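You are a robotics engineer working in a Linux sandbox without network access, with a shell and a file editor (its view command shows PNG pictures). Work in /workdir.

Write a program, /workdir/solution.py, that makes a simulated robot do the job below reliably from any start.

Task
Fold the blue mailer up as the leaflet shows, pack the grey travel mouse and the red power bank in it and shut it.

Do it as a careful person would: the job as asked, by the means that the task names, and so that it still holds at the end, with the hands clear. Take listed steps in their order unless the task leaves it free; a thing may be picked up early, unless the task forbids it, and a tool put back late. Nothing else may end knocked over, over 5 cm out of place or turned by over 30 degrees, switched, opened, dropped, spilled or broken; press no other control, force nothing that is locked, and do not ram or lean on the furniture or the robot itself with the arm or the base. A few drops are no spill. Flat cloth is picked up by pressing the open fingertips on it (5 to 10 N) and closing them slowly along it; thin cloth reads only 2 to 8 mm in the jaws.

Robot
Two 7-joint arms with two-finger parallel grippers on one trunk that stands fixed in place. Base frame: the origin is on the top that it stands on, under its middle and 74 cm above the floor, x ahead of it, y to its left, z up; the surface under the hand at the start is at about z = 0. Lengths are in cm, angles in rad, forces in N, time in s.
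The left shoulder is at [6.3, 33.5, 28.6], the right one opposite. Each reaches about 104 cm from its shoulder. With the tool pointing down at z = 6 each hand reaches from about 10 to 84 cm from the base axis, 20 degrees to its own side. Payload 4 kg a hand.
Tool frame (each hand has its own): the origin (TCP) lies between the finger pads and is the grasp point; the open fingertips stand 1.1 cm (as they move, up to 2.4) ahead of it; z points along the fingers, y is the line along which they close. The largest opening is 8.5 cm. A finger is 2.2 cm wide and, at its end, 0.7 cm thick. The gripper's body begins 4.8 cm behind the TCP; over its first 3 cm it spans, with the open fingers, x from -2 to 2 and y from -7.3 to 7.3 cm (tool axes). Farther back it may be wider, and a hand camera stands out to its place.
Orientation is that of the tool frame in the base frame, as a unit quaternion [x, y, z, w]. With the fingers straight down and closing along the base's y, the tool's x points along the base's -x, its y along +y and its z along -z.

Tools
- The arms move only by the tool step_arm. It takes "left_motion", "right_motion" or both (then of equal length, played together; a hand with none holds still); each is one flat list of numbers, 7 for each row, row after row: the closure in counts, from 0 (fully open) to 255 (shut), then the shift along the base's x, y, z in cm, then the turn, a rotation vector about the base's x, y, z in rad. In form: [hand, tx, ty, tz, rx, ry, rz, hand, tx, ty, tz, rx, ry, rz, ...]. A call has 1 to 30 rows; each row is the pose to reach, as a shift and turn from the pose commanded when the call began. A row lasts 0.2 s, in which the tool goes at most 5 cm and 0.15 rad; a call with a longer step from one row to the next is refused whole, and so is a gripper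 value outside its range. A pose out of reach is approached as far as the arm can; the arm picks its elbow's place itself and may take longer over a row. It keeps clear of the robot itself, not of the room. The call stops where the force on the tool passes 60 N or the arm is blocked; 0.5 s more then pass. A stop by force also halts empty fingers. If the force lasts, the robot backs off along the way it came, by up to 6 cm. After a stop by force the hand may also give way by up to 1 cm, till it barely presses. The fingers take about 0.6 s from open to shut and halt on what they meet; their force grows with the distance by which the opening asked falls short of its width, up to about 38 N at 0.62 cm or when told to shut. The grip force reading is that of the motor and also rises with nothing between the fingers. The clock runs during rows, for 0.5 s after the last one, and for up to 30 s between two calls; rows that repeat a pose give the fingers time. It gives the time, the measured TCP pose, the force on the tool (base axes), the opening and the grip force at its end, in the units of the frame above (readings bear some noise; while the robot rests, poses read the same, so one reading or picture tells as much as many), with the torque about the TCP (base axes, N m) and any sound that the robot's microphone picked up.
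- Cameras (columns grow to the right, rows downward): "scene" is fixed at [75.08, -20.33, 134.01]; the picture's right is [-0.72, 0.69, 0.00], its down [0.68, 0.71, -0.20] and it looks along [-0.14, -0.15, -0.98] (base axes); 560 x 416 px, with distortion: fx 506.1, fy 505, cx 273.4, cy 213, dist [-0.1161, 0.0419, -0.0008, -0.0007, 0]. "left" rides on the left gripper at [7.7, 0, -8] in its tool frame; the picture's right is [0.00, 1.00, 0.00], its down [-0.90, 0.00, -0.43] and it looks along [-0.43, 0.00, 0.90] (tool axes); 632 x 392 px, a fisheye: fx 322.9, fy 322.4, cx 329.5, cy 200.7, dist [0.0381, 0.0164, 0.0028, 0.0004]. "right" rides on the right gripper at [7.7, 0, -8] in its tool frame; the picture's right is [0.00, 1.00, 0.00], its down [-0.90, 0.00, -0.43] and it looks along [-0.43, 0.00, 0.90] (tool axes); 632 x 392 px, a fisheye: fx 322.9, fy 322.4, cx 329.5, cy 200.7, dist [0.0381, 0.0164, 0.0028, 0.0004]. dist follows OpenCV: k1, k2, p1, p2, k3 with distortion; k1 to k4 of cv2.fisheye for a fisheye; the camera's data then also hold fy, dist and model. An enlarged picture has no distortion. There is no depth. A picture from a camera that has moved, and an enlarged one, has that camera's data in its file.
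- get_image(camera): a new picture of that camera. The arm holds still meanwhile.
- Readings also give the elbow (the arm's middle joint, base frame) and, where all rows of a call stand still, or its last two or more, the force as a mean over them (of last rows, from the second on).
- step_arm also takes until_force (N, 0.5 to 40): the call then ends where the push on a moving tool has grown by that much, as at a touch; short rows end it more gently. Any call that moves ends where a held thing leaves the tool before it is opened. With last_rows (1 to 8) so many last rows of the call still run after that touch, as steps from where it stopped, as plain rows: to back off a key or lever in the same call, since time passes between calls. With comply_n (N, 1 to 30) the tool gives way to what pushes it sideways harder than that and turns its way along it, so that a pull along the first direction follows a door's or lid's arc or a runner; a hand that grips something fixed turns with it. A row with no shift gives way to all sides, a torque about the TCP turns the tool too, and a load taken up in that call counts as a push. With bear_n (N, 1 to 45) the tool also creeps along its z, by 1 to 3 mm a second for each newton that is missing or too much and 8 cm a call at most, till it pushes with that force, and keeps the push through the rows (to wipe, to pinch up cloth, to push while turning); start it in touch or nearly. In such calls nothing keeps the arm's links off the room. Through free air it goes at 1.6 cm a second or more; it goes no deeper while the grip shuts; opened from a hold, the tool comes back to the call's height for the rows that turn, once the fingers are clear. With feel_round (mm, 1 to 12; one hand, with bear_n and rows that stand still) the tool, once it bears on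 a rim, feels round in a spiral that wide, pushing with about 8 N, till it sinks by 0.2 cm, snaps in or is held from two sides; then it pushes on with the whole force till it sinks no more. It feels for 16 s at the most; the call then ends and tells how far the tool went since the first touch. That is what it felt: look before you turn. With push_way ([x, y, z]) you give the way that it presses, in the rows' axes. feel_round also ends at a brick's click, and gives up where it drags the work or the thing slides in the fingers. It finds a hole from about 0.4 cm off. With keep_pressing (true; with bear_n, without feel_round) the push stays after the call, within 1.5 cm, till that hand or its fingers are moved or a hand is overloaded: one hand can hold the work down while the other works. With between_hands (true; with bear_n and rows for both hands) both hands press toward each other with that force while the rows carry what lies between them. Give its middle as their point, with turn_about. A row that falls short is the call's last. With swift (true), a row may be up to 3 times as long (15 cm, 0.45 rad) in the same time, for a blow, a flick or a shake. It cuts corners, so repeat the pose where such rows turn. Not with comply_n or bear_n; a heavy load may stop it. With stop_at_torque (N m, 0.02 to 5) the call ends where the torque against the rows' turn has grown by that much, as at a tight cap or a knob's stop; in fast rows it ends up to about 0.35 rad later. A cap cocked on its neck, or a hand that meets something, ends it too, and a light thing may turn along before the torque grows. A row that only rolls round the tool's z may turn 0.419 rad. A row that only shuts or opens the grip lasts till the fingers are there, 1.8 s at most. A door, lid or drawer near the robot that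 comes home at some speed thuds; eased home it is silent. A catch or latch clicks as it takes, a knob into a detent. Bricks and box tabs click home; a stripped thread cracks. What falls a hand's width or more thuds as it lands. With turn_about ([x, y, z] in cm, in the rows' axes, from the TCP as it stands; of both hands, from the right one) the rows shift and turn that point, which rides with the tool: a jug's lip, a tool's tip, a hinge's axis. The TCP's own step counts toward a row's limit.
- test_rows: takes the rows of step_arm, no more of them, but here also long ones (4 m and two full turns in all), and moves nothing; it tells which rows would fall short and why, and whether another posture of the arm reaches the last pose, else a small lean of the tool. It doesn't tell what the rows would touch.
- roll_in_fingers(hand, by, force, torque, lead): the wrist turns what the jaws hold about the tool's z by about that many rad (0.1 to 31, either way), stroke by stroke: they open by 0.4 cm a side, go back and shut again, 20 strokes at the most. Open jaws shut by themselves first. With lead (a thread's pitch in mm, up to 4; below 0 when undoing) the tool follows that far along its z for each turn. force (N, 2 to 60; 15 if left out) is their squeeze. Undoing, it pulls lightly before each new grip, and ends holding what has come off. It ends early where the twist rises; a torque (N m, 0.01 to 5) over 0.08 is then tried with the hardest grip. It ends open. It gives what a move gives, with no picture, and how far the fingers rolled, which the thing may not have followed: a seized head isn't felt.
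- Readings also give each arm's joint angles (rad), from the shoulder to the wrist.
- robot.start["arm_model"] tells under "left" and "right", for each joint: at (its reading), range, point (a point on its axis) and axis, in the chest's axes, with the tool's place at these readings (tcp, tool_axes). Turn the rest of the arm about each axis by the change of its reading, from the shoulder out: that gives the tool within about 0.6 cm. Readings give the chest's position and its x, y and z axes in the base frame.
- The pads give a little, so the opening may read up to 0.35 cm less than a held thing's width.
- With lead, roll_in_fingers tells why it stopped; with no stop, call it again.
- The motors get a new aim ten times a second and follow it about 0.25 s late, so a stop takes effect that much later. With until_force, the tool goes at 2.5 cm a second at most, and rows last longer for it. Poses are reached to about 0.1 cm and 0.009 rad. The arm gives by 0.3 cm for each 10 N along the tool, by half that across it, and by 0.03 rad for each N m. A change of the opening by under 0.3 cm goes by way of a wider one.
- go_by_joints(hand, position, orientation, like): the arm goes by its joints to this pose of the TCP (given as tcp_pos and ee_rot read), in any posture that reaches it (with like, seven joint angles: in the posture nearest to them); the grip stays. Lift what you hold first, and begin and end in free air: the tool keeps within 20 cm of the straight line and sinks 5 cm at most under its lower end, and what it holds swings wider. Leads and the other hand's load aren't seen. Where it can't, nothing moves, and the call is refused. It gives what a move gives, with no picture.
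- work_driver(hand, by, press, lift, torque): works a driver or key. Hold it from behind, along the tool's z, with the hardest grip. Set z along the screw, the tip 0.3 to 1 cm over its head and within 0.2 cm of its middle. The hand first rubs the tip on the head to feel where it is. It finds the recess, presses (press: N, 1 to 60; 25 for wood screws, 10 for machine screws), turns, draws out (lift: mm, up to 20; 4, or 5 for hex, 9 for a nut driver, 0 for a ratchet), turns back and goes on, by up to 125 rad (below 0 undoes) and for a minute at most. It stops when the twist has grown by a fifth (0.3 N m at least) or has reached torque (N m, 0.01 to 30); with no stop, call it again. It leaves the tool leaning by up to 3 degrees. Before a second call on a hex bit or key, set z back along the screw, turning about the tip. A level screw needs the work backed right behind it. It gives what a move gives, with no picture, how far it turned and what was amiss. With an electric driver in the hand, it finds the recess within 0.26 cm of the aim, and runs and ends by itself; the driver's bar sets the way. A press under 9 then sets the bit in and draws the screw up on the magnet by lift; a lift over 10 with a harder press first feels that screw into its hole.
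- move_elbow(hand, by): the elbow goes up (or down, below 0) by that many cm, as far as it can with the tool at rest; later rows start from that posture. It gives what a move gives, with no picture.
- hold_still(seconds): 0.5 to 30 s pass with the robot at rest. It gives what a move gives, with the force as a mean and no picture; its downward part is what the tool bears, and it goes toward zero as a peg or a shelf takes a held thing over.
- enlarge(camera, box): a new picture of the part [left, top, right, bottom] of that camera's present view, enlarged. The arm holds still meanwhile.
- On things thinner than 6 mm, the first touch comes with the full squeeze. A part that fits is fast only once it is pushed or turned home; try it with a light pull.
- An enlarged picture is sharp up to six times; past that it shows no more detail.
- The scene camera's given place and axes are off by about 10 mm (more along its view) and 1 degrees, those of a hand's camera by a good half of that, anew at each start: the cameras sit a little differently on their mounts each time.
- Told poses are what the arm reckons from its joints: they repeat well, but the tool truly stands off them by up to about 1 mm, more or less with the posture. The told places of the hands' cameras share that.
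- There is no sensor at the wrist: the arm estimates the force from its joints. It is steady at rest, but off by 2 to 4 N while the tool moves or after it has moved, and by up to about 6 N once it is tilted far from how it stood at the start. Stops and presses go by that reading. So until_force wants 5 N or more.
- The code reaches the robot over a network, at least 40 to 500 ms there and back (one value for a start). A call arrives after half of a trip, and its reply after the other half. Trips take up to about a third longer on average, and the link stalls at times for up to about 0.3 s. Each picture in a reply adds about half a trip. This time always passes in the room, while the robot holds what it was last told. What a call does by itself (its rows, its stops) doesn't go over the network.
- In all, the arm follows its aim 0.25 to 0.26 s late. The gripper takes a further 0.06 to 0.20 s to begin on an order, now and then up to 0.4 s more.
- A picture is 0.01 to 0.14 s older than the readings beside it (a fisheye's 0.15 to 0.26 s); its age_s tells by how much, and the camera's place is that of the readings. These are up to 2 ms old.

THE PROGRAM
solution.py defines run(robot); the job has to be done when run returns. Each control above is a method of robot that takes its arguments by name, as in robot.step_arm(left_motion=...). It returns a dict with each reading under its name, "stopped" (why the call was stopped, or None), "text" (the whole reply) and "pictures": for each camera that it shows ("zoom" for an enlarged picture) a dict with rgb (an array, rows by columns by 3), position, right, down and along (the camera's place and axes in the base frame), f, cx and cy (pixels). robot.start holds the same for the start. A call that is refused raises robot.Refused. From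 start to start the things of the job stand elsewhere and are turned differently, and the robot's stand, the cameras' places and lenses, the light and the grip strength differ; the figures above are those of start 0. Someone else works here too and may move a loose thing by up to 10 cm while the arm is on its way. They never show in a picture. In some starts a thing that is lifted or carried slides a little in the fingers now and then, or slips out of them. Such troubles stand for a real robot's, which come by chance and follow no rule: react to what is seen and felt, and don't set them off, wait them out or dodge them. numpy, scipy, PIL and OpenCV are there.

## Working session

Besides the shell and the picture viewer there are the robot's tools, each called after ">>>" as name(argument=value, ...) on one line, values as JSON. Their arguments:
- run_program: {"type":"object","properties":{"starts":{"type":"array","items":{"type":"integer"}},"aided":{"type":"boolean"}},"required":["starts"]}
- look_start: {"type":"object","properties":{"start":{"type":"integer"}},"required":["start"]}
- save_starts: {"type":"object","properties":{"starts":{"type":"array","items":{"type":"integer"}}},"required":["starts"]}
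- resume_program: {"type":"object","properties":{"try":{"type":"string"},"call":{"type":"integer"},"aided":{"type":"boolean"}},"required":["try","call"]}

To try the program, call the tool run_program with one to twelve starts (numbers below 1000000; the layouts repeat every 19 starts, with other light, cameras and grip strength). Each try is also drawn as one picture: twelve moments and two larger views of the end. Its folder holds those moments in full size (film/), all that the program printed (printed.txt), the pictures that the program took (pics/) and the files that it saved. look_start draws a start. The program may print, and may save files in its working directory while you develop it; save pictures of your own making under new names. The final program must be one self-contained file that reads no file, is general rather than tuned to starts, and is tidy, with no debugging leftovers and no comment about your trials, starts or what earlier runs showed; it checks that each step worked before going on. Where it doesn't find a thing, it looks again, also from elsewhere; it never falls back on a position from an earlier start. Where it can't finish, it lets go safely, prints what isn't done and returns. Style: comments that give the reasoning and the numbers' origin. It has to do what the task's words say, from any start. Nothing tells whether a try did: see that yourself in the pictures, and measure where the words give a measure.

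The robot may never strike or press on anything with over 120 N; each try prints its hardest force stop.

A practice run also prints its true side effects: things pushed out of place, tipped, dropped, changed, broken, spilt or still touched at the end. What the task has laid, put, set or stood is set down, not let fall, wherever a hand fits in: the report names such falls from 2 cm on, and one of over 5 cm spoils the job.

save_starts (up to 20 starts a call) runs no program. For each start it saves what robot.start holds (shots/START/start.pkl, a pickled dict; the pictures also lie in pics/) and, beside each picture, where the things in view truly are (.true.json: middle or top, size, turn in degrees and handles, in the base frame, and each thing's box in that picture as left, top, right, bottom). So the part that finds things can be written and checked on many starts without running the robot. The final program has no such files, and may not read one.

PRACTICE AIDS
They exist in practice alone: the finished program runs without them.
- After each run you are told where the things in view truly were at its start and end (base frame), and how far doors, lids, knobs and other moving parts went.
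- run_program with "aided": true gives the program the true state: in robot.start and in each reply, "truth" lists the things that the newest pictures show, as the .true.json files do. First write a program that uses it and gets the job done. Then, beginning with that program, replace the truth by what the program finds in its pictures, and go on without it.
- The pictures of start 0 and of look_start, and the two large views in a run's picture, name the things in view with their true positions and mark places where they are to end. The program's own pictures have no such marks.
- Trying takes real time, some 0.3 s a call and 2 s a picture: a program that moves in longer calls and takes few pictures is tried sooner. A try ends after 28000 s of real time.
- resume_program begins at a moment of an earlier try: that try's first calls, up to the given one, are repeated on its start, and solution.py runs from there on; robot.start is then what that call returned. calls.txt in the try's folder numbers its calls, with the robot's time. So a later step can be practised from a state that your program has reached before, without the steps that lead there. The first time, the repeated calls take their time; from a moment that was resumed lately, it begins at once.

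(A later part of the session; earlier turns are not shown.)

>>> run_program(starts=[0,1,3,5,8,10,12,15], aided=true)

```text
start 0: the program ran to its end; ended at 549 s after 267 calls; force stops 0; side effects: none; picture: runs/058_start0/film.png
truly, at the start (base frame, cm): blue mailer middle [61.6, -34.9, 0.2], turned 115.0 degrees; grey travel mouse middle [66.7, -63.7, 1.1], turned -40.0 degrees; blue mailer inside top [61.3, -35.0, 0.3], turned 115.0 degrees; red power bank middle [27.6, -35.8, 0.9], turned -127.0 degrees; blue mailer left lid wing middle [50.0, -52.5, 0.2], turned to 0.0 degrees (shut 90.0, open 0.0); blue mailer lid middle [45.4, -42.5, 0.2], turned to -0.0 degrees (shut 90.0, open 0.0); blue mailer left back ear middle [58.7, -49.6, 0.2], turned to 0.0 degrees (shut 90.0, open 0.0); blue mailer tuck flap middle [37.7, -46.1, 0.2], turned to -0.0 degrees (shut 90.0, open 0.0); leaflet middle [28.4, -65.4, 13.3], turned 138.0 degrees; blue mailer back wall middle [53.4, -38.7, 0.2], turned to -0.0 degrees (shut 90.0, open 0.0); blue mailer left outer wall middle [67.2, -46.6, 0.2], turned to -0.0 degrees (shut 90.0, open 0.0); blue mailer right lid wing middle [40.7, -32.5, 0.2], turned to 0.0 degrees (shut 90.0, open 0.0); blue mailer left wall top middle [68.6, -49.8, 0.2], turned to 0.0 degrees (shut 90.0, open 0.0); blue mailer left inner wall middle [70.1, -52.9, 0.2], turned to 0.0 degrees (shut 90.0, open 0.0); blue mailer right back ear middle [48.4, -27.7, 0.2], turned to 0.0 degrees (shut 90.0, open 0.0); blue mailer right inner wall middle [53.2, -16.8, 0.2], turned to 0.0 degrees (shut 90.0, open 0.0)
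truly, at the end (base frame, cm): blue mailer right wall top middle [44.9, -13.6, 6.5], turned to 83.2 degrees (shut 90.0, open 0.0); blue mailer left wall top middle [47.3, -32.4, 6.5], turned to 83.8 degrees (shut 90.0, open 0.0); blue mailer right outer wall middle [44.8, -13.2, 3.3], turned to 89.6 degrees (shut 90.0, open 0.0); blue mailer right lid wing middle [44.9, -14.5, 3.9], turned to 92.5 degrees (shut 90.0, open 0.0); blue mailer right inner wall middle [44.9, -13.9, 3.4], turned to 96.1 degrees (shut 90.0, open 0.0); blue mailer left outer wall middle [47.4, -32.8, 3.3], turned to 89.6 degrees (shut 90.0, open 0.0); blue mailer left lid wing middle [47.2, -31.6, 3.9], turned to 91.2 degrees (shut 90.0, open 0.0); blue mailer left inner wall middle [47.3, -32.1, 3.4], turned to 95.5 degrees (shut 90.0, open 0.0); blue mailer lid middle [46.1, -23.0, 6.2], turned to 91.1 degrees (shut 90.0, open 0.0); blue mailer front wall middle [52.0, -22.2, 3.3], turned to 89.1 degrees (shut 90.0, open 0.0); blue mailer tuck flap middle [51.7, -22.3, 3.2], turned to 88.5 degrees (shut 90.0, open 0.0); blue mailer back wall middle [40.3, -23.8, 3.3], turned to 91.2 degrees (shut 90.0, open 0.0); leaflet middle [28.4, -65.4, 13.3], turned 138.0 degrees; dishcloth middle [15.9, 5.5, 1.6], its own corners [[14.9, -0.6, 0.2], [6.7, 1.9, 0.1], [20.9, 16.9, 0.1], [30.6, 0.1, 0.1]], 33% lying open; red plug middle [78.8, -62.1, 0.6], turned 135.0 degrees
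truly, parts that move: blue mailer left lid wing turns from 90 (shut) to 0 (open) degrees: 0 at the start, 0 to 172 on the way, 91.2 at the end; blue mailer lid turns from 90 (shut) to 0 (open) degrees: -0 at the start, -0.9 to 91.1 on the way, 91.1 at the end; blue mailer left back ear turns from 90 (shut) to 0 (open) degrees: 0 at the start, -14 to 161.2 on the way, 89.5 at the end; blue mailer tuck flap turns from 90 (shut) to 0 (open) degrees: -0 at the start, -1.2 to 107.5 on the way, 88.5 at the end; blue mailer back wall turns from 90 (shut) to 0 (open) degrees: -0 at the start, -0.4 to 143.6 on the way, 91.2 at the end; blue mailer left outer wall turns from 90 (shut) to 0 (open) degrees: -0 at the start, -0 to 90.4 on the way, 89.6 at the end; blue mailer right lid wing turns from 90 (shut) to 0 (open) degrees: 0 at the start, 0 to 172 on the way, 92.5 at the end; blue mailer left wall top turns from 90 (shut) to 0 (open) degrees: 0 at the start, 0 to 97.6 on the way, 83.8 at the end
The mailer is folded, packed and shut.

start 1: the program ran to its end; ended at 211 s after 94 calls; force stops 0; side effects: none; picture: runs/058_start1/film.png
truly, at the start (base frame, cm): blue mailer middle [61.6, -39.1, 0.2], turned 133.0 degrees; grey travel mouse middle [60.0, -67.9, 1.1], turned 103.0 degrees; blue mailer inside top [61.3, -39.4, 0.3], turned 133.0 degrees; red power bank middle [23.4, -36.1, 0.9], turned 177.0 degrees; leaflet middle [24.2, -62.3, 13.3], turned 137.0 degrees; blue mailer tuck flap middle [42.2, -57.1, 0.2], turned to -0.0 degrees (shut 90.0, open 0.0); blue mailer right lid wing middle [40.9, -43.3, 0.2], turned to 0.0 degrees (shut 90.0, open 0.0); blue mailer lid middle [48.4, -51.3, 0.2], turned to -0.0 degrees (shut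 90.0, open 0.0); dishcloth middle [15.9, 5.5, 1.6], its own corners [[14.9, -0.6, 0.2], [6.7, 1.9, 0.1], [20.9, 16.9, 0.1], [30.6, 0.1, 0.1]], 33% lying open; blue mailer right inner wall middle [48.0, -24.5, 0.2], turned to 0.0 degrees (shut 90.0, open 0.0); blue mailer right back ear middle [46.8, -36.3, 0.2], turned to 0.0 degrees (shut 90.0, open 0.0); blue mailer right wall top middle [50.4, -27.0, 0.2], turned to 0.0 degrees (shut 90.0, open 0.0); blue mailer back wall middle [54.9, -45.3, 0.2], turned to -0.0 degrees (shut 90.0, open 0.0); blue mailer left lid wing middle [55.9, -59.5, 0.2], turned to 0.0 degrees (shut 90.0, open 0.0); blue mailer right outer wall middle [52.7, -29.6, 0.2], turned to -0.0 degrees (shut 90.0, open 0.0); blue mailer right front ear middle [59.9, -24.2, 0.2], turned to -0.0 degrees (shut 90.0, open 0.0)
truly, at the end (base frame, cm): blue mailer middle [47.4, -18.7, 0.8], turned 125.0 degrees; grey travel mouse middle [60.0, -67.9, 1.1], turned 103.0 degrees; blue mailer inside top [47.1, -18.9, 0.9], turned 125.0 degrees; red power bank middle [23.4, -36.1, 0.9], turned 177.0 degrees; blue mailer right front ear middle [47.1, -4.1, 2.6], turned to -12.6 degrees (shut 90.0, open 0.0); blue mailer left inner wall middle [58.9, -35.0, 1.2], turned to -0.0 degrees (shut 90.0, open 0.0); blue mailer left wall top middle [56.9, -32.2, 1.1], turned to 0.0 degrees (shut 90.0, open 0.0); blue mailer left front ear middle [61.3, -23.4, 2.9], turned to -27.5 degrees (shut 90.0, open 0.0); blue mailer right inner wall middle [36.0, -2.4, 0.4], turned to 1.3 degrees (shut 90.0, open 0.0); blue mailer left outer wall middle [54.9, -29.3, 1.1], turned to -0.4 degrees (shut 90.0, open 0.0); blue mailer right wall top middle [38.0, -5.2, 0.3],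 turned to 1.2 degrees (shut 90.0, open 0.0); blue mailer right outer wall middle [40.0, -8.1, 0.4], turned to -0.3 degrees (shut 90.0, open 0.0); blue mailer left back ear middle [47.1, -33.7, 1.2], turned to 0.0 degrees (shut 90.0, open 0.0); blue mailer right back ear middle [33.2, -13.9, 0.6], turned to 0.1 degrees (shut 90.0, open 0.0); blue mailer front wall middle [53.7, -14.2, 3.4], turned to 55.1 degrees (shut 90.0, open 0.0); blue mailer left lid wing middle [39.1, -38.1, 1.7], turned to 0.1 degrees (shut 90.0, open 0.0)
truly, parts that move: blue mailer tuck flap turns from 90 (shut) to 0 (open) degrees: -0 at the start, -0 to -0 on the way, 0 at the end; blue mailer right lid wing turns from 90 (shut) to 0 (open) degrees: 0 at the start, 0 to 0 on the way, 0 at the end; blue mailer lid turns from 90 (shut) to 0 (open) degrees: -0 at the start, -0.1 to 2.5 on the way, 2 at the end; blue mailer right inner wall turns from 90 (shut) to 0 (open) degrees: 0 at the start, 0 to 1.3 on the way, 1.3 at the end; blue mailer right back ear turns from 90 (shut) to 0 (open) degrees: 0 at the start, 0 to 0.1 on the way, 0.1 at the end; blue mailer right wall top turns from 90 (shut) to 0 (open) degrees: 0 at the start, 0 to 3.2 on the way, 1.2 at the end; blue mailer back wall turns from 90 (shut) to 0 (open) degrees: -0 at the start, -0.5 to 3.4 on the way, 2.2 at the end; blue mailer left lid wing turns from 90 (shut) to 0 (open) degrees: 0 at the start, 0 to 0.1 on the way, 0.1 at the end
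Not done: folding the back wall, and the steps after it.

start 3: the program ran to its end; ended at 466 s after 241 calls; force stops 0; side effects: none; picture: runs/058_start3/film.png
truly, at the start (base frame, cm): blue mailer middle [62.4, -38.0, 0.2], turned 124.0 degrees; grey travel mouse middle [63.3, -66.0, 1.1], turned 105.0 degrees; blue mailer inside top [62.1, -38.2, 0.3], turned 124.0 degrees; red power bank middle [29.3, -35.2, 0.9], turned 8.0 degrees; blue mailer left lid wing middle [53.5, -57.2, 0.2], turned to 0.0 degrees (shut 90.0, open 0.0); blue mailer tuck flap middle [40.4, -52.7, 0.2], turned to -0.0 degrees (shut 90.0, open 0.0); blue mailer lid middle [47.5, -47.9, 0.2], turned to -0.0 degrees (shut 90.0, open 0.0); leaflet middle [24.4, -63.9, 13.3], turned 135.0 degrees; blue mailer left back ear middle [61.7, -53.0, 0.2], turned to 0.0 degrees (shut 90.0, open 0.0); blue mailer back wall middle [54.9, -43.0, 0.2], turned to -0.0 degrees (shut 90.0, open 0.0); blue mailer right inner wall middle [51.4, -21.4, 0.2], turned to 0.0 degrees (shut 90.0, open 0.0); blue mailer right wall top middle [53.3, -24.3, 0.2], turned to 0.0 degrees (shut 90.0, open 0.0); blue mailer right lid wing middle [41.3, -38.8, 0.2], turned to 0.0 degrees (shut 90.0, open 0.0); blue mailer right outer wall middle [55.2, -27.2, 0.2], turned to -0.0 degrees (shut 90.0, open 0.0); blue mailer left outer wall middle [69.6, -48.8, 0.2], turned to -0.0 degrees (shut 90.0, open 0.0); blue mailer right front ear middle [63.1, -23.0, 0.2], turned to -0.0 degrees (shut 90.0, open 0.0)
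truly, at the end (base frame, cm): blue mailer middle [46.1, -23.1, 0.2], turned 91.0 degrees; grey travel mouse middle [63.3, -66.0, 1.1], turned 105.0 degrees; blue mailer inside top [45.7, -23.1, 0.3], turned 91.0 degrees; red power bank middle [29.3, -35.2, 0.9], turned 8.0 degrees; blue mailer left lid wing middle [37.3, -34.2, 11.9], turned to 0.0 degrees (shut 90.0, open 0.0); blue mailer right inner wall middle [45.9, -4.8, 5.6], turned to 1.2 degrees (shut 90.0, open 0.0); blue mailer right lid wing middle [37.2, -12.1, 11.9], turned to 0.0 degrees (shut 90.0, open 0.0); blue mailer left wall top middle [46.2, -36.9, 5.4], turned to 39.2 degrees (shut 90.0, open 0.0); blue mailer left inner wall middle [46.2, -33.9, 6.6], turned to 73.4 degrees (shut 90.0, open 0.0); blue mailer right wall top middle [46.0, -7.6, 3.7], turned to 1.1 degrees (shut 90.0, open 0.0); blue mailer left front ear middle [50.5, -32.9, 3.8], turned to 81.0 degrees (shut 90.0, open 0.0); blue mailer left outer wall middle [46.2, -34.9, 2.6], turned to 51.2 degrees (shut 90.0, open 0.0); blue mailer right front ear middle [50.3, -13.3, 3.8], turned to 83.5 degrees (shut 90.0, open 0.0); blue mailer left back ear middle [42.1, -32.9, 3.7], turned to 82.8 degrees (shut 90.0, open 0.0); blue mailer right outer wall middle [46.0, -10.6, 1.8], turned to 31.8 degrees (shut 90.0, open 0.0); blue mailer right back ear middle [41.9, -13.2, 3.7], turned to 80.0 degrees (shut 90.0, open 0.0)
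truly, parts that move: blue mailer left lid wing turns from 90 (shut) to 0 (open) degrees: 0 at the start, 0 to 0 on the way, 0 at the end; blue mailer tuck flap turns from 90 (shut) to 0 (open) degrees: -0 at the start, -0 to 0.3 on the way, 0.2 at the end; blue mailer lid turns from 90 (shut) to 0 (open) degrees: -0 at the start, -0.1 to 8.1 on the way, 0.1 at the end; blue mailer left back ear turns from 90 (shut) to 0 (open) degrees: 0 at the start, -16.6 to 162.3 on the way, 82.8 at the end; blue mailer back wall turns from 90 (shut) to 0 (open) degrees: -0 at the start, -0.4 to 144.8 on the way, 83.6 at the end; blue mailer right inner wall turns from 90 (shut) to 0 (open) degrees: 0 at the start, 0 to 5.9 on the way, 1.2 at the end; blue mailer right wall top turns from 90 (shut) to 0 (open) degrees: 0 at the start, 0 to 6.6 on the way, 1.1 at the end; blue mailer right lid wing turns from 90 (shut) to 0 (open) degrees: 0 at the start, 0 to 0 on the way, 0 at the end
Not done: rolling the inner wall at the right hand, and the steps after it.

start 5: the program ran to its end; ended at 497 s after 240 calls; force stops 0; side effects: none; picture: runs/058_start5/film.png
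truly, at the start (base frame, cm): blue mailer middle [58.2, -37.2, 0.2], turned 127.0 degrees; grey travel mouse middle [59.5, -62.0, 1.1], turned 2.0 degrees; blue mailer inside top [57.9, -37.5, 0.3], turned 127.0 degrees; red power bank middle [22.9, -41.5, 0.9], turned 129.0 degrees; leaflet middle [35.0, -74.2, 13.3], turned 135.0 degrees; blue mailer left lid wing middle [50.6, -56.9, 0.2], turned to 0.0 degrees (shut 90.0, open 0.0); blue mailer tuck flap middle [37.1, -53.3, 0.2], turned to -0.0 degrees (shut 90.0, open 0.0); blue mailer lid middle [43.9, -48.1, 0.2], turned to -0.0 degrees (shut 90.0, open 0.0); blue mailer left back ear middle [58.5, -52.3, 0.2], turned to 0.0 degrees (shut 90.0, open 0.0); blue mailer back wall middle [51.0, -42.7, 0.2], turned to -0.0 degrees (shut 90.0, open 0.0); dishcloth middle [15.9, 5.5, 1.6], its own corners [[14.9, -0.6, 0.2], [6.7, 1.9, 0.1], [20.9, 16.9, 0.1], [30.6, 0.1, 0.1]], 33% lying open; blue mailer right inner wall middle [46.1, -21.4, 0.2], turned to 0.0 degrees (shut 90.0, open 0.0); blue mailer right lid wing middle [37.2, -39.4, 0.2], turned to 0.0 degrees (shut 90.0, open 0.0); blue mailer right wall top middle [48.2, -24.1, 0.2], turned to 0.0 degrees (shut 90.0, open 0.0); blue mailer left outer wall middle [66.1, -47.6, 0.2], turned to -0.0 degrees (shut 90.0, open 0.0); blue mailer left wall top middle [68.2, -50.3, 0.2], turned to 0.0 degrees (shut 90.0, open 0.0)
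truly, at the end (base frame, cm): blue mailer middle [46.5, -23.7, 0.2], turned 94.0 degrees; grey travel mouse middle [54.1, -67.4, 1.1], turned 5.0 degrees; blue mailer inside top [46.1, -23.7, 0.3], turned 94.0 degrees; red power bank middle [22.9, -41.5, 0.9], turned 129.0 degrees; blue mailer right inner wall middle [45.3, -6.7, 7.2], turned to 1.4 degrees (shut 90.0, open 0.0); blue mailer right lid wing middle [36.1, -13.3, 11.7], turned to 0.0 degrees (shut 90.0, open 0.0); blue mailer left inner wall middle [47.3, -34.6, 6.7], turned to 72.6 degrees (shut 90.0, open 0.0); blue mailer left wall top middle [47.5, -37.5, 5.4], turned to 37.0 degrees (shut 90.0, open 0.0); blue mailer left lid wing middle [37.7, -35.4, 11.7], turned to -0.6 degrees (shut 90.0, open 0.0); blue mailer right wall top middle [45.4, -9.0, 4.7], turned to 1.3 degrees (shut 90.0, open 0.0); blue mailer right front ear middle [50.2, -13.7, 3.9], turned to 86.5 degrees (shut 90.0, open 0.0); blue mailer left front ear middle [51.6, -33.2, 3.8], turned to 80.5 degrees (shut 90.0, open 0.0); blue mailer right outer wall middle [45.6, -11.6, 2.3], turned to 43.4 degrees (shut 90.0, open 0.0); blue mailer left outer wall middle [47.4, -35.5, 2.6], turned to 50.4 degrees (shut 90.0, open 0.0); blue mailer right back ear middle [41.5, -14.4, 3.8], turned to 88.3 degrees (shut 90.0, open 0.0); blue mailer left back ear middle [42.9, -33.7, 3.8], turned to 83.7 degrees (shut 90.0, open 0.0)
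truly, parts that move: blue mailer left lid wing turns from 90 (shut) to 0 (open) degrees: 0 at the start, -0.6 to 0.1 on the way, -0.6 at the end; blue mailer tuck flap turns from 90 (shut) to 0 (open) degrees: -0 at the start, -0 to 0.1 on the way, 0.1 at the end; blue mailer lid turns from 90 (shut) to 0 (open) degrees: -0 at the start, -1.3 to 7.8 on the way, -1 at the end; blue mailer left back ear turns from 90 (shut) to 0 (open) degrees: 0 at the start, -17.5 to 162.4 on the way, 83.7 at the end; blue mailer back wall turns from 90 (shut) to 0 (open) degrees: -0 at the start, -0.3 to 145.2 on the way, 72.8 at the end; blue mailer right inner wall turns from 90 (shut) to 0 (open) degrees: 0 at the start, 0 to 6.5 on the way, 1.4 at the end; blue mailer right lid wing turns from 90 (shut) to 0 (open) degrees: 0 at the start, 0 to 0 on the way, 0 at the end; blue mailer right wall top turns from 90 (shut) to 0 (open) degrees: 0 at the start, 0 to 7.2 on the way, 1.3 at the end
Not done: rolling the inner wall at the right hand, and the steps after it.

start 8: the program ran to its end; ended at 216 s after 94 calls; force stops 0; side effects: none; picture: runs/058_start8/film.png
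truly, at the start (base frame, cm): blue mailer middle [61.8, -37.3, 0.2], turned 116.0 degrees; grey travel mouse middle [58.8, -66.5, 1.1], turned 12.0 degrees; blue mailer inside top [61.4, -37.4, 0.3], turned 116.0 degrees; red power bank middle [24.3, -39.2, 0.9], turned 67.0 degrees; dishcloth middle [15.9, 5.5, 1.6], its own corners [[14.9, -0.7, 0.2], [6.7, 1.9, 0.1], [20.9, 16.9, 0.1], [30.6, 0.1, 0.1]], 33% lying open; blue mailer left lid wing middle [50.5, -55.1, 0.2], turned to 0.0 degrees (shut 90.0, open 0.0); blue mailer lid middle [45.7, -45.2, 0.2], turned to -0.0 degrees (shut 90.0, open 0.0); blue mailer right inner wall middle [53.0, -19.4, 0.2], turned to 0.0 degrees (shut 90.0, open 0.0); blue mailer tuck flap middle [38.0, -48.9, 0.2], turned to -0.0 degrees (shut 90.0, open 0.0); blue mailer back wall middle [53.6, -41.2, 0.2], turned to -0.0 degrees (shut 90.0, open 0.0); blue mailer left back ear middle [59.1, -52.1, 0.2], turned to 0.0 degrees (shut 90.0, open 0.0); leaflet middle [24.1, -62.1, 13.3], turned 134.0 degrees; blue mailer right wall top middle [54.5, -22.5, 0.2], turned to 0.0 degrees (shut 90.0, open 0.0); blue mailer right lid wing middle [40.7, -35.3, 0.2], turned to 0.0 degrees (shut 90.0, open 0.0); blue mailer right outer wall middle [56.0, -25.6, 0.2], turned to -0.0 degrees (shut 90.0, open 0.0); blue mailer right back ear middle [48.4, -30.3, 0.2], turned to 0.0 degrees (shut 90.0, open 0.0)
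truly, at the end (base frame, cm): blue mailer middle [47.2, -18.7, 0.6], turned 124.0 degrees; grey travel mouse middle [58.8, -66.5, 1.1], turned 12.0 degrees; blue mailer inside top [46.9, -18.9, 0.8], turned 124.0 degrees; red power bank middle [24.3, -39.2, 0.9], turned 66.0 degrees; blue mailer right front ear middle [47.1, -4.2, 2.5], turned to -6.6 degrees (shut 90.0, open 0.0); blue mailer left inner wall middle [58.2, -35.3, 1.3], turned to -0.0 degrees (shut 90.0, open 0.0); blue mailer left front ear middle [60.9, -23.8, 2.8], turned to -26.2 degrees (shut 90.0, open 0.0); blue mailer left wall top middle [56.3, -32.4, 1.2], turned to 0.0 degrees (shut 90.0, open 0.0); blue mailer right inner wall middle [36.2, -2.1, 0.2], turned to 1.3 degrees (shut 90.0, open 0.0); blue mailer right wall top middle [38.1, -5.0, 0.2], turned to 1.2 degrees (shut 90.0, open 0.0); blue mailer left outer wall middle [54.4, -29.5, 1.0], turned to -0.2 degrees (shut 90.0, open 0.0); blue mailer right outer wall middle [40.1, -7.9, 0.2], turned to 0.8 degrees (shut 90.0, open 0.0); blue mailer left back ear middle [46.5, -33.7, 1.1], turned to 0.0 degrees (shut 90.0, open 0.0); blue mailer right back ear middle [33.1, -13.5, 0.4], turned to 1.3 degrees (shut 90.0, open 0.0); blue mailer front wall middle [53.6, -14.4, 3.2], turned to 54.3 degrees (shut 90.0, open 0.0); blue mailer left lid wing middle [38.3, -37.8, 1.6], turned to 0.0 degrees (shut 90.0, open 0.0)
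truly, parts that move: blue mailer left lid wing turns from 90 (shut) to 0 (open) degrees: 0 at the start, 0 to 0 on the way, 0 at the end; blue mailer lid turns from 90 (shut) to 0 (open) degrees: -0 at the start, -0.1 to 2.5 on the way, 1.9 at the end; blue mailer right inner wall turns from 90 (shut) to 0 (open) degrees: 0 at the start, 0 to 1.3 on the way, 1.3 at the end; blue mailer tuck flap turns from 90 (shut) to 0 (open) degrees: -0 at the start, -0 to 0.1 on the way, 0.1 at the end; blue mailer back wall turns from 90 (shut) to 0 (open) degrees: -0 at the start, -0.5 to 3.1 on the way, 2.1 at the end; blue mailer left back ear turns from 90 (shut) to 0 (open) degrees: 0 at the start, 0 to 0 on the way, 0 at the end; blue mailer right wall top turns from 90 (shut) to 0 (open) degrees: 0 at the start, 0 to 2.3 on the way, 1.2 at the end; blue mailer right lid wing turns from 90 (shut) to 0 (open) degrees: 0 at the start, 0 to 0 on the way, 0 at the end
Not done: folding the back wall, and the steps after it.

start 10: the program ran to its end; ended at 551 s after 261 calls; force stops 0; side effects: none; picture: runs/058_start10/film.png
truly, at the start (base frame, cm): blue mailer middle [57.7, -34.6, 0.2], turned 129.0 degrees; grey travel mouse middle [57.5, -67.2, 1.1], turned 82.0 degrees; blue mailer inside top [57.4, -34.9, 0.3], turned 129.0 degrees; red power bank middle [26.0, -45.2, 0.9], turned -174.0 degrees; blue mailer right inner wall middle [45.0, -19.2, 0.2], turned to 0.0 degrees (shut 90.0, open 0.0); dishcloth middle [15.9, 5.5, 1.6], its own corners [[14.9, -0.6, 0.2], [6.7, 1.9, 0.1], [20.9, 16.9, 0.1], [30.6, 0.1, 0.1]], 33% lying open; blue mailer lid middle [43.8, -46.0, 0.2], turned to -0.0 degrees (shut 90.0, open 0.0);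 blue mailer right wall top middle [47.2, -21.9, 0.2], turned to 0.0 degrees (shut 90.0, open 0.0); blue mailer tuck flap middle [37.2, -51.4, 0.2], turned to -0.0 degrees (shut 90.0, open 0.0); blue mailer right lid wing middle [36.7, -37.5, 0.2], turned to 0.0 degrees (shut 90.0, open 0.0); blue mailer back wall middle [50.7, -40.4, 0.2], turned to -0.0 degrees (shut 90.0, open 0.0); blue mailer left lid wing middle [50.7, -54.6, 0.2], turned to 0.0 degrees (shut 90.0, open 0.0); leaflet middle [37.0, -72.5, 13.3], turned 135.0 degrees; blue mailer right outer wall middle [49.4, -24.6, 0.2], turned to -0.0 degrees (shut 90.0, open 0.0); blue mailer right front ear middle [56.9, -19.6, 0.2], turned to -0.0 degrees (shut 90.0, open 0.0); blue mailer right back ear middle [43.1, -30.9, 0.2], turned to 0.0 degrees (shut 90.0, open 0.0)
truly, at the end (base frame, cm): blue mailer right wall top middle [44.6, -12.9, 6.5], turned to 83.3 degrees (shut 90.0, open 0.0); blue mailer left wall top middle [46.4, -31.9, 6.5], turned to 87.5 degrees (shut 90.0, open 0.0); blue mailer right outer wall middle [44.6, -12.6, 3.3], turned to 89.6 degrees (shut 90.0, open 0.0); blue mailer right lid wing middle [44.7, -13.8, 3.9], turned to 91.7 degrees (shut 90.0, open 0.0); blue mailer left outer wall middle [46.4, -32.2, 3.3], turned to 89.6 degrees (shut 90.0, open 0.0); blue mailer right inner wall middle [44.7, -13.3, 3.4], turned to 96.0 degrees (shut 90.0, open 0.0); blue mailer left lid wing middle [46.3, -30.9, 3.9], turned to 93.0 degrees (shut 90.0, open 0.0); blue mailer left inner wall middle [46.4, -31.5, 3.4], turned to 91.8 degrees (shut 90.0, open 0.0); blue mailer lid middle [45.5, -22.4, 6.2], turned to 91.1 degrees (shut 90.0, open 0.0); blue mailer front wall middle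 [51.4, -21.8, 3.3], turned to 89.1 degrees (shut 90.0, open 0.0); blue mailer tuck flap middle [51.1, -21.8, 3.2], turned to 88.5 degrees (shut 90.0, open 0.0); blue mailer back wall middle [39.7, -22.9, 3.3], turned to 91.2 degrees (shut 90.0, open 0.0); leaflet middle [37.0, -72.5, 13.3], turned 135.0 degrees; dishcloth middle [15.9, 5.5, 1.6], its own corners [[14.9, -0.6, 0.2], [6.7, 1.9, 0.1], [20.9, 16.9, 0.1], [30.6, 0.1, 0.1]], 33% lying open; red plug middle [78.8, -62.1, 0.6], turned 135.0 degrees
truly, parts that move: blue mailer right inner wall turns from 90 (shut) to 0 (open) degrees: 0 at the start, 0 to 107.6 on the way, 96 at the end; blue mailer lid turns from 90 (shut) to 0 (open) degrees: -0 at the start, -1.6 to 91.1 on the way, 91.1 at the end; blue mailer right wall top turns from 90 (shut) to 0 (open) degrees: 0 at the start, 0 to 99.4 on the way, 83.3 at the end; blue mailer tuck flap turns from 90 (shut) to 0 (open) degrees: -0 at the start, -0 to 109 on the way, 88.5 at the end; blue mailer right lid wing turns from 90 (shut) to 0 (open) degrees: 0 at the start, 0 to 172 on the way, 91.7 at the end; blue mailer back wall turns from 90 (shut) to 0 (open) degrees: -0 at the start, -0.4 to 145.2 on the way, 91.2 at the end; blue mailer left lid wing turns from 90 (shut) to 0 (open) degrees: 0 at the start, 0 to 172 on the way, 93 at the end; blue mailer right outer wall turns from 90 (shut) to 0 (open) degrees: -0 at the start, -0.1 to 90.6 on the way, 89.6 at the end
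The mailer is folded, packed and shut.

start 12: the program ran to its end; ended at 553 s after 264 calls; force stops 0; side effects: none; picture: runs/058_start12/film.png
truly, at the start (base frame, cm): blue mailer middle [55.2, -37.3, 0.2], turned 103.0 degrees; grey travel mouse middle [64.8, -63.0, 1.1], turned 60.0 degrees; blue mailer inside top [54.8, -37.4, 0.3], turned 103.0 degrees; red power bank middle [30.6, -25.0, 0.9], turned -160.0 degrees; leaflet middle [30.4, -65.5, 13.3], turned 137.0 degrees; blue mailer left back ear middle [49.3, -51.1, 0.2], turned to 0.0 degrees (shut 90.0, open 0.0); blue mailer left lid wing middle [40.2, -52.2, 0.2], turned to 0.0 degrees (shut 90.0, open 0.0); blue mailer left inner wall middle [59.7, -56.7, 0.2], turned to -0.0 degrees (shut 90.0, open 0.0); blue mailer left wall top middle [59.0, -53.4, 0.2], turned to -0.0 degrees (shut 90.0, open 0.0); blue mailer left outer wall middle [58.2, -50.0, 0.2], turned to 0.0 degrees (shut 90.0, open 0.0); blue mailer back wall middle [46.4, -39.4, 0.2], turned to -0.0 degrees (shut 90.0, open 0.0); blue mailer lid middle [37.7, -41.4, 0.2], turned to -0.0 degrees (shut 90.0, open 0.0); blue mailer left front ear middle [66.6, -47.1, 0.2], turned to -0.0 degrees (shut 90.0, open 0.0); blue mailer tuck flap middle [29.4, -43.4, 0.2], turned to -0.0 degrees (shut 90.0, open 0.0); blue mailer right inner wall middle [50.7, -17.9, 0.2], turned to 0.0 degrees (shut 90.0, open 0.0); blue mailer right wall top middle [51.4, -21.3, 0.2], turned to 0.0 degrees (shut 90.0, open 0.0)
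truly, at the end (base frame, cm): blue mailer right wall top middle [44.8, -13.8, 6.5], turned to 82.1 degrees (shut 90.0, open 0.0); blue mailer left wall top middle [46.6, -32.7, 6.5], turned to 85.5 degrees (shut 90.0, open 0.0); blue mailer right outer wall middle [44.8, -13.4, 3.3], turned to 89.6 degrees (shut 90.0, open 0.0); blue mailer right lid wing middle [44.8, -14.7, 3.9], turned to 91.6 degrees (shut 90.0, open 0.0); blue mailer right inner wall middle [44.8, -14.2, 3.4], turned to 97.2 degrees (shut 90.0, open 0.0); blue mailer left outer wall middle [46.7, -33.1, 3.3], turned to 89.6 degrees (shut 90.0, open 0.0); blue mailer left lid wing middle [46.5, -31.8, 3.9], turned to 91.7 degrees (shut 90.0, open 0.0); blue mailer left inner wall middle [46.6, -32.3, 3.4], turned to 93.8 degrees (shut 90.0, open 0.0); blue mailer lid middle [45.7, -23.3, 6.2], turned to 91.1 degrees (shut 90.0, open 0.0); blue mailer front wall middle [51.6, -22.7, 3.3], turned to 89.1 degrees (shut 90.0, open 0.0); blue mailer tuck flap middle [51.3, -22.7, 3.2], turned to 88.5 degrees (shut 90.0, open 0.0); blue mailer back wall middle [39.9, -23.8, 3.3], turned to 91.2 degrees (shut 90.0, open 0.0); leaflet middle [30.4, -65.5, 13.3], turned 137.0 degrees; dishcloth middle [15.9, 5.5, 1.6], its own corners [[14.9, -0.6, 0.2], [6.7, 1.9, 0.1], [20.9, 16.9, 0.1], [30.6, 0.1, 0.1]], 33% lying open; red plug middle [78.8, -62.1, 0.6], turned 135.0 degrees
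truly, parts that move: blue mailer left back ear turns from 90 (shut) to 0 (open) degrees: 0 at the start, -16.2 to 164 on the way, 89.5 at the end; blue mailer left lid wing turns from 90 (shut) to 0 (open) degrees: 0 at the start, 0 to 172 on the way, 91.7 at the end; blue mailer left inner wall turns from 90 (shut) to 0 (open) degrees: -0 at the start, -0 to 108.3 on the way, 93.8 at the end; blue mailer left wall top turns from 90 (shut) to 0 (open) degrees: -0 at the start, -0 to 98.9 on the way, 85.5 at the end; blue mailer left outer wall turns from 90 (shut) to 0 (open) degrees: 0 at the start, 0 to 90.4 on the way, 89.6 at the end; blue mailer back wall turns from 90 (shut) to 0 (open) degrees: -0 at the start, -0.4 to 144.8 on the way, 91.2 at the end; blue mailer lid turns from 90 (shut) to 0 (open) degrees: -0 at the start, -1.7 to 91.1 on the way, 91.1 at the end; blue mailer left front ear turns from 90 (shut) to 0 (open) degrees: -0 at the start, -30.2 to 156.2 on the way, 89.5 at the end
The mailer is folded, packed and shut.

start 15: the program ran to its end; ended at 685 s after 316 calls; force stops 0; side effects: none; picture: runs/058_start15/film.png
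truly, at the start (base frame, cm): blue mailer middle [58.0, -35.0, 0.2], turned 142.0 degrees; grey travel mouse middle [59.5, -65.3, 1.1], turned 92.0 degrees; blue mailer inside top [57.7, -35.3, 0.3], turned 142.0 degrees; red power bank middle [31.9, -33.5, 0.9], turned -138.0 degrees; leaflet middle [27.9, -66.2, 13.3], turned 133.0 degrees; blue mailer tuck flap middle [41.9, -56.0, 0.2], turned to -0.0 degrees (shut 90.0, open 0.0); blue mailer left lid wing middle [55.8, -56.0, 0.2], turned to 0.0 degrees (shut 90.0, open 0.0); blue mailer lid middle [47.1, -49.2, 0.2], turned to -0.0 degrees (shut 90.0, open 0.0); blue mailer left back ear middle [62.2, -49.5, 0.2], turned to 0.0 degrees (shut 90.0, open 0.0); blue mailer back wall middle [52.5, -42.2, 0.2], turned to -0.0 degrees (shut 90.0, open 0.0); dishcloth middle [15.9, 5.5, 1.6], its own corners [[14.9, -0.6, 0.2], [6.7, 1.9, 0.1], [20.9, 16.9, 0.1], [30.6, 0.1, 0.1]], 33% lying open; blue mailer right lid wing middle [38.3, -42.6, 0.2], turned to 0.0 degrees (shut 90.0, open 0.0); blue mailer right inner wall middle [42.2, -22.9, 0.2], turned to 0.0 degrees (shut 90.0, open 0.0); blue mailer right wall top middle [44.9, -25.0, 0.2], turned to 0.0 degrees (shut 90.0, open 0.0); blue mailer right front ear middle [53.8, -20.5, 0.2], turned to -0.0 degrees (shut 90.0, open 0.0); blue mailer right back ear middle [42.9, -34.7, 0.2], turned to 0.0 degrees (shut 90.0, open 0.0)
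truly, at the end (base frame, cm): blue mailer middle [46.5, -22.2, 0.2], turned 89.0 degrees; grey travel mouse middle [59.5, -65.3, 1.1], turned 92.0 degrees; blue mailer inside top [46.1, -22.2, 0.3], turned 89.0 degrees; red power bank middle [31.9, -33.5, 0.9], turned -138.0 degrees; blue mailer right lid wing middle [43.3, -13.5, 12.3], turned to 92.4 degrees (shut 90.0, open 0.0); blue mailer right wall top middle [46.8, -12.7, 6.5], turned to 80.3 degrees (shut 90.0, open 0.0); blue mailer tuck flap middle [43.1, -22.1, 19.5], turned to 55.7 degrees (shut 90.0, open 0.0); blue mailer right outer wall middle [46.8, -12.4, 3.3], turned to 89.6 degrees (shut 90.0, open 0.0); blue mailer right inner wall middle [46.7, -13.1, 3.5], turned to 99.0 degrees (shut 90.0, open 0.0); blue mailer lid middle [40.7, -22.1, 12.2], turned to -0.6 degrees (shut 90.0, open 0.0); blue mailer left lid wing middle [42.9, -30.7, 12.3], turned to 92.5 degrees (shut 90.0, open 0.0); blue mailer front wall middle [52.5, -22.3, 3.3], turned to 88.1 degrees (shut 90.0, open 0.0); blue mailer back wall middle [40.7, -22.1, 3.3], turned to 90.7 degrees (shut 90.0, open 0.0); blue mailer left wall top middle [46.3, -31.7, 6.5], turned to 78.1 degrees (shut 90.0, open 0.0); blue mailer left inner wall middle [46.3, -31.3, 3.5], turned to 101.1 degrees (shut 90.0, open 0.0); red plug middle [78.8, -62.1, 0.6], turned 135.0 degrees
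truly, parts that move: blue mailer tuck flap turns from 90 (shut) to 0 (open) degrees: -0 at the start, -0 to 109.1 on the way, 55.7 at the end; blue mailer left lid wing turns from 90 (shut) to 0 (open) degrees: 0 at the start, 0 to 172 on the way, 92.5 at the end; blue mailer lid turns from 90 (shut) to 0 (open) degrees: -0 at the start, -3.3 to 7.8 on the way, -0.6 at the end; blue mailer left back ear turns from 90 (shut) to 0 (open) degrees: 0 at the start, -17.7 to 157.7 on the way, 89.5 at the end; blue mailer back wall turns from 90 (shut) to 0 (open) degrees: -0 at the start, -0.3 to 144.7 on the way, 90.7 at the end; blue mailer right lid wing turns from 90 (shut) to 0 (open) degrees: 0 at the start, 0 to 172 on the way, 92.4 at the end; blue mailer right inner wall turns from 90 (shut) to 0 (open) degrees: 0 at the start, 0 to 109.8 on the way, 99 at the end; blue mailer right wall top turns from 90 (shut) to 0 (open) degrees: 0 at the start, 0 to 89.6 on the way, 80.3 at the end
Trouble while rolling the inner wall at the right hand: the inner wall jammed.
Trouble while packing the grey travel mouse: the grey travel mouse is no longer to be seen.
Trouble while packing the grey travel mouse: the grey travel mouse is no longer to be seen.
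Trouble while packing the grey travel mouse: the grey travel mouse is no longer to be seen.
Trouble while packing the grey travel mouse: the grey travel mouse is no longer to be seen.
Trouble while packing the grey travel mouse: the grey travel mouse is no longer to be seen.
Trouble while packing the grey travel mouse: the grey travel mouse is no longer to be seen.
Not done: seeing the mailer, and the steps after it.
```

```bash
cd /workdir; for s in 1 8; do echo == $s; awk '/folding the back wall/{f=1} f' runs/058_start$s/log.txt | head -42 | cut -c1-200; done
```

```text
== 1
STEP call 33 t61 elbow -12: folding the back wall
  34 pinch_front:7  |L 3.5,-6.2,3.5 F-1,1,0 g0.3 s1 r68
  35 carry:2 fw=36 M0.1,-0.2,6.9 y-0 t4 |L 3.5,-9.0,8.3 F-1,-0,-1 g0.3 s42 r49
  36 carry:5  M0.2,-0.2,6.7 y+0 t2 |L 3.5,-9.0,8.3 F-2,-0,2 g0.3 s43 r52
  37 fold_back:12 fw=30 M0.1,-0.2,6.3 y+0 t2 |R -12.0,25.5,10.0 F-4,-1,-1 g0.0 s19 r11
  38 fold_back:13 fw=27 M0.1,-0.2,6.0 y+0 t5 |R -4.9,25.5,5.7 F-4,1,0 g0.0 s12 r11
  39 fold_back:14 bw=3 fw=100 |L 3.5,-5.4,3.6 F0,1,4 g0.3 s5 r37
  40 release_front:1 fw=78 M0.2,0.9,0.3 y+0 t0 |L 7.0,-4.6,14.3 F-1,0,1 g4.0 s-3 r34
  41 fold_back:21  M0.2,0.9,0.3 y+0 t0 |L 14.7,1.2,5.1 F-2,0,1 g6.0 s32 r6
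  42 fold_back:22  M0.1,0.9,0.2 y+0 t0 |L 14.6,1.2,1.0 F3,0,20 g6.2 s33 r7
  43 fold_back:23  M0.1,0.9,0.2 y+0 t0 |R -4.4,2.2,19.5 F-3,-0,0 g0.0 s-2 r8
  44 fold_back:28  M0.1,0.9,0.2 y+0 t0 |R -4.0,4.1,5.1 F-4,-1,1 g0.0 s3 r42
  45 fold_back:29  M0.1,0.9,0.2 y+0 t0 |R -4.0,2.7,4.3 F-2,-0,1 g0.0 s3 r44
  46 overbend:9  M0.1,0.9,0.2 y+0 t0 |R -4.0,2.2,3.7 F-3,-0,1 g0.0 s3 r45
  47 fold_back:31  M0.1,0.9,0.2 y+0 t0 |R -22.0,9.0,14.1 F-3,-2,1 g0.0 s8 r19
    >> stopped in row 3 (left hand): the held thing left the tool; the commanded pose is now the measured one
  49 fold_back:34  M0.2,0.9,0.3 y+0 t0 |L 17.1,0.1,13.9 F-1,-0,2 g6.0 s18 r12
  50 settle:2  M0.2,0.9,0.3 y+0 t0 |L 19.1,-3.0,21.9 F-1,0,0 g4.0 s-3 r24 |R -19.0,-3.0,22.0 F-1,-0,1 g4.0 s8 r6
LOOK 53 [[175, 152], [227, 196], [231, 207]] 0.2s err -0.28,-0.08 y0.5 rfe -0/-30 lfe -1/-32
STEP call 53 t109 elbow -11: folding the back wall
  54 pinch_front:7  |L 3.6,-6.6,3.3 F-1,1,1 g0.3 s22 r44
  55 carry:2 bw=-0 fw=24 M0.1,-0.3,6.6 y-1 t0 |L 3.6,-9.1,7.9 F-2,-0,0 g0.3 s28 r52
  56 carry:5  M0.1,-0.3,6.6 y+0 t1 |L 3.6,-9.2,8.0 F-3,-1,1 g0.3 s28 r52
  57 fold_back:12 fw=18 M0.1,-0.4,6.0 y+0 t5 |R -12.0,25.5,10.0 F-3,0,1 g0.0 s8 r14
  58 fold_back:13  M0.1,-0.4,5.8 y+0 t7 |R -5.0,25.6,5.7 F-3,1,-1 g0.0 s6 r13
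  59 fold_back:14 bw=3 fw=92 |L 3.6,-5.7,3.4 F-1,1,1 g0.3 s17 r40
  60 release_front:1 fw=67 M0.3,0.9,0.7 y+1 t0 |L 7.0,-5.6,14.4 F-0,0,0 g4.0 s-0 r36
  61 fold_back:21  M0.3,0.9,0.7 y+1 t0 |L 14.8,1.3,5.1 F-2,1,2 g6.0 s44 r6
  62 fold_back:22 rfe=-27 fw=78 M0.2,0.9,0.2 y+1 t0 |L 14.7,1.3,1.0 F2,1,23 g6.2 s46 r7
  63 fold_back:23  M0.2,0.9,0.2 y+1 t0 |R -4.5,2.1,19.5 F-3,-0,-0 g0.0 s-4 r9
  64 fold_back:28  M0.2,0.9,0.2 y+1 t0 |R -4.1,4.2,5.1 F-2,-2,1 g0.0 s0 r42
  65 fold_back:29  M0.2,0.9,0.2 y+1 t0 |R -4.0,2.7,4.3 F-3,-1,2 g0.0 s-0 r44
  66 overbend:9  M0.2,0.9,0.2 y+1 t0 |R -4.0,2.1,3.8 F-1,1,1 g0.0 s-0 r45
  67 fold_back:31  M0.2,0.9,0.2 y+1 t0 |R -22.1,9.0,14.0 F-4,-0,0 g0.0 s5 r20
    >> stopped in row 3 (left hand): the held thing left the tool; the commanded pose is now the measured one
  69 fold_back:34 fw=67 M0.3,0.8,0.6 y+1 t1 |L 17.1,0.1,14.1 F-2,1,0 g6.0 s26 r13
  70 settle:2  M0.3,0.8,0.6 y+1 t1 |L 19.0,-2.9,22.0 F-2,1,0 g4.0 s-8 r24 |R -19.0,-2.9,22.0 F-2,-1,1 g4.0 s5 r7
LOOK 73 [[171, 151], [159, 123], [158, 129]] 0.3s err -0.24,-0.00 y-0.1 rfe -0/-27 lfe -1/-30
STEP call 73 t159 elbow -12: folding the back wall
  74 pinch_front:7  M0.3,-0.1,0.5 y+0 t1 |L 3.5,-7.0,3.3 F-1,0,0 g0.3 s7 r47
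  75 carry:2 bw=-0 fw=14 M0.1,-0.6,6.6 y+1 t1 |L 3.5,-9.2,7.5 F-3,0,1 g0.3 s14 r39
  76 carry:5  M0.0,-0.6,6.4 y+0 t2 |L 3.5,-9.2,7.4 F-3,-0,0 g0.3 s13 r37
== 8
STEP call 33 t61 elbow -12: folding the back wall
  34 pinch_front:7  |L 3.5,-6.2,3.4 F0,-1,2 g0.3 s-12 r67
  35 carry:2 fw=36 M0.1,-0.2,7.1 y-0 t5 |L 3.5,-9.0,8.3 F-1,-1,0 g0.3 s9 r55
  36 carry:5 fw=33 M0.1,-0.2,6.8 y+0 t2 |L 3.5,-9.0,8.3 F-1,-1,1 g0.3 s9 r48
  37 fold_back:12 fw=29 M0.1,-0.1,6.3 y+0 t2 |R -12.0,25.6,10.0 F-0,1,1 g0.0 s16 r11
  38 fold_back:13 fw=26 M0.1,-0.1,6.0 y+0 t5 |R -4.9,25.5,5.7 F0,-0,-1 g0.0 s14 r11
  39 fold_back:14 bw=3 fw=99 |L 3.5,-5.4,3.5 F0,0,4 g0.3 s24 r38
  40 release_front:1 fw=77 M0.1,0.9,0.3 y+0 t0 |L 6.9,-4.6,14.2 F1,-2,1 g4.0 s19 r36
  41 fold_back:21  M0.1,0.9,0.3 y+0 t0 |L 14.7,1.3,5.1 F1,0,2 g6.1 s52 r6
  42 fold_back:22  M0.1,0.9,0.2 y+0 t0 |L 14.6,1.2,1.0 F4,-1,21 g6.0 s54 r7
  43 fold_back:23  M0.1,0.9,0.2 y+0 t0 |R -4.4,2.2,19.4 F0,1,1 g0.0 s-4 r10
  44 fold_back:28  M0.1,0.9,0.2 y+0 t0 |R -4.0,4.1,5.1 F2,-1,2 g0.0 s1 r42
  45 fold_back:29  M0.1,0.9,0.2 y+0 t0 |R -4.0,2.7,4.2 F3,-2,1 g0.0 s0 r43
  46 overbend:9  M0.1,0.9,0.2 y+0 t0 |R -4.0,2.1,3.8 F2,-2,1 g0.0 s0 r44
  47 fold_back:31  M0.1,0.9,0.2 y+0 t0 |R -22.0,9.0,14.0 F3,0,-0 g0.0 s5 r21
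    >> stopped in row 3 (left hand): the held thing left the tool; the commanded pose is now the measured one
  49 fold_back:34  M0.1,0.9,0.2 y+0 t0 |L 17.1,0.0,13.9 F1,-1,2 g6.0 s32 r13
  50 settle:2  M0.1,0.9,0.2 y+0 t0 |L 19.1,-3.0,21.9 F1,-1,2 g4.5 s31 r26 |R -18.9,-3.0,22.0 F1,-0,1 g4.0 s5 r7
LOOK 54 [[162, 152], [241, 212], [219, 197]] 0.2s err -0.17,-0.14 y0.1 rfe -1/-29 lfe -0/-30
STEP call 54 t118 elbow -13: folding the back wall
  55 pinch_front:7  |L 3.5,-6.6,3.4 F1,-1,2 g0.3 s25 r45
  56 carry:2 bw=-0 fw=24 M0.2,-0.1,6.5 y-0 t0 |L 3.5,-9.1,7.9 F-0,-1,-1 g0.3 s51 r45
  57 carry:5  M0.4,-0.1,6.5 y+0 t0 |L 3.6,-9.1,7.8 F0,-2,-0 g0.3 s51 r44
  58 fold_back:12 fw=19 M0.4,-0.1,6.0 y+0 t5 |R -12.0,25.5,9.9 F0,-1,-0 g0.0 s6 r14
  59 fold_back:13  M0.4,-0.1,5.8 y+0 t7 |R -4.9,25.5,5.7 F2,0,-0 g0.0 s3 r14
  60 fold_back:14 bw=3 fw=92 rfe=-26 |L 3.5,-5.8,3.5 F2,-2,6 g0.3 s12 r40
  61 release_front:1 fw=66 M0.4,0.8,0.6 y+1 t0 |L 6.9,-5.6,14.4 F0,-0,2 g4.0 s7 r37
  62 fold_back:21  M0.4,0.8,0.6 y+1 t0 |L 14.7,1.3,5.1 F1,-1,3 g6.0 s28 r6
  63 fold_back:22 fw=77 M0.3,0.9,0.2 y+1 t0 |L 14.6,1.3,1.0 F6,-1,20 g6.1 s29 r7
  64 fold_back:23 rfe=-24 M0.3,0.9,0.2 y+1 t0 |R -4.5,2.2,19.4 F1,1,0 g0.0 s-3 r9
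  65 fold_back:28  M0.3,0.9,0.2 y+1 t0 |R -4.0,4.1,5.0 F2,-0,1 g0.0 s1 r41
  66 fold_back:29  M0.3,0.9,0.2 y+1 t0 |R -4.0,2.7,4.2 F1,-0,1 g0.0 s1 r43
  67 overbend:9  M0.3,0.9,0.2 y+1 t0 |R -4.0,2.1,3.8 F2,-1,-0 g0.0 s1 r44
  68 fold_back:31  M0.3,0.9,0.2 y+1 t0 |R -22.0,9.0,14.0 F1,-2,1 g0.0 s6 r20
    >> stopped in row 3 (left hand): the held thing left the tool; the commanded pose is now the measured one
  70 fold_back:34 fw=66 M0.4,0.8,0.5 y+1 t1 |L 17.1,0.0,13.9 F-0,1,2 g6.0 s16 r12
  71 settle:2  M0.4,0.8,0.5 y+1 t1 |L 19.1,-3.0,21.9 F1,-1,1 g4.0 s-2 r24 |R -19.0,-2.9,22.1 F-1,-0,0 g4.0 s5 r7
LOOK 74 [[162, 148], [163, 133], [166, 141]] 0.2s err -0.26,-0.07 y-0.6 rfe -1/-24 lfe -0/-28
STEP call 74 t166 elbow -12: folding the back wall
  75 pinch_front:7 fw=69 M0.2,-0.2,0.5 y-0 t1 |L 3.6,-7.0,3.2 F1,-2,2 g0.3 s29 r48
  76 carry:2 bw=-0 fw=14 M0.3,-0.6,6.4 y-0 t1 |L 3.6,-9.3,7.3 F1,-2,0 g0.3 s43 r43
  77 carry:5  M0.3,-0.5,6.3 y+0 t2 |L 3.6,-9.2,7.3 F0,-2,-1 g0.3 s43 r42
```

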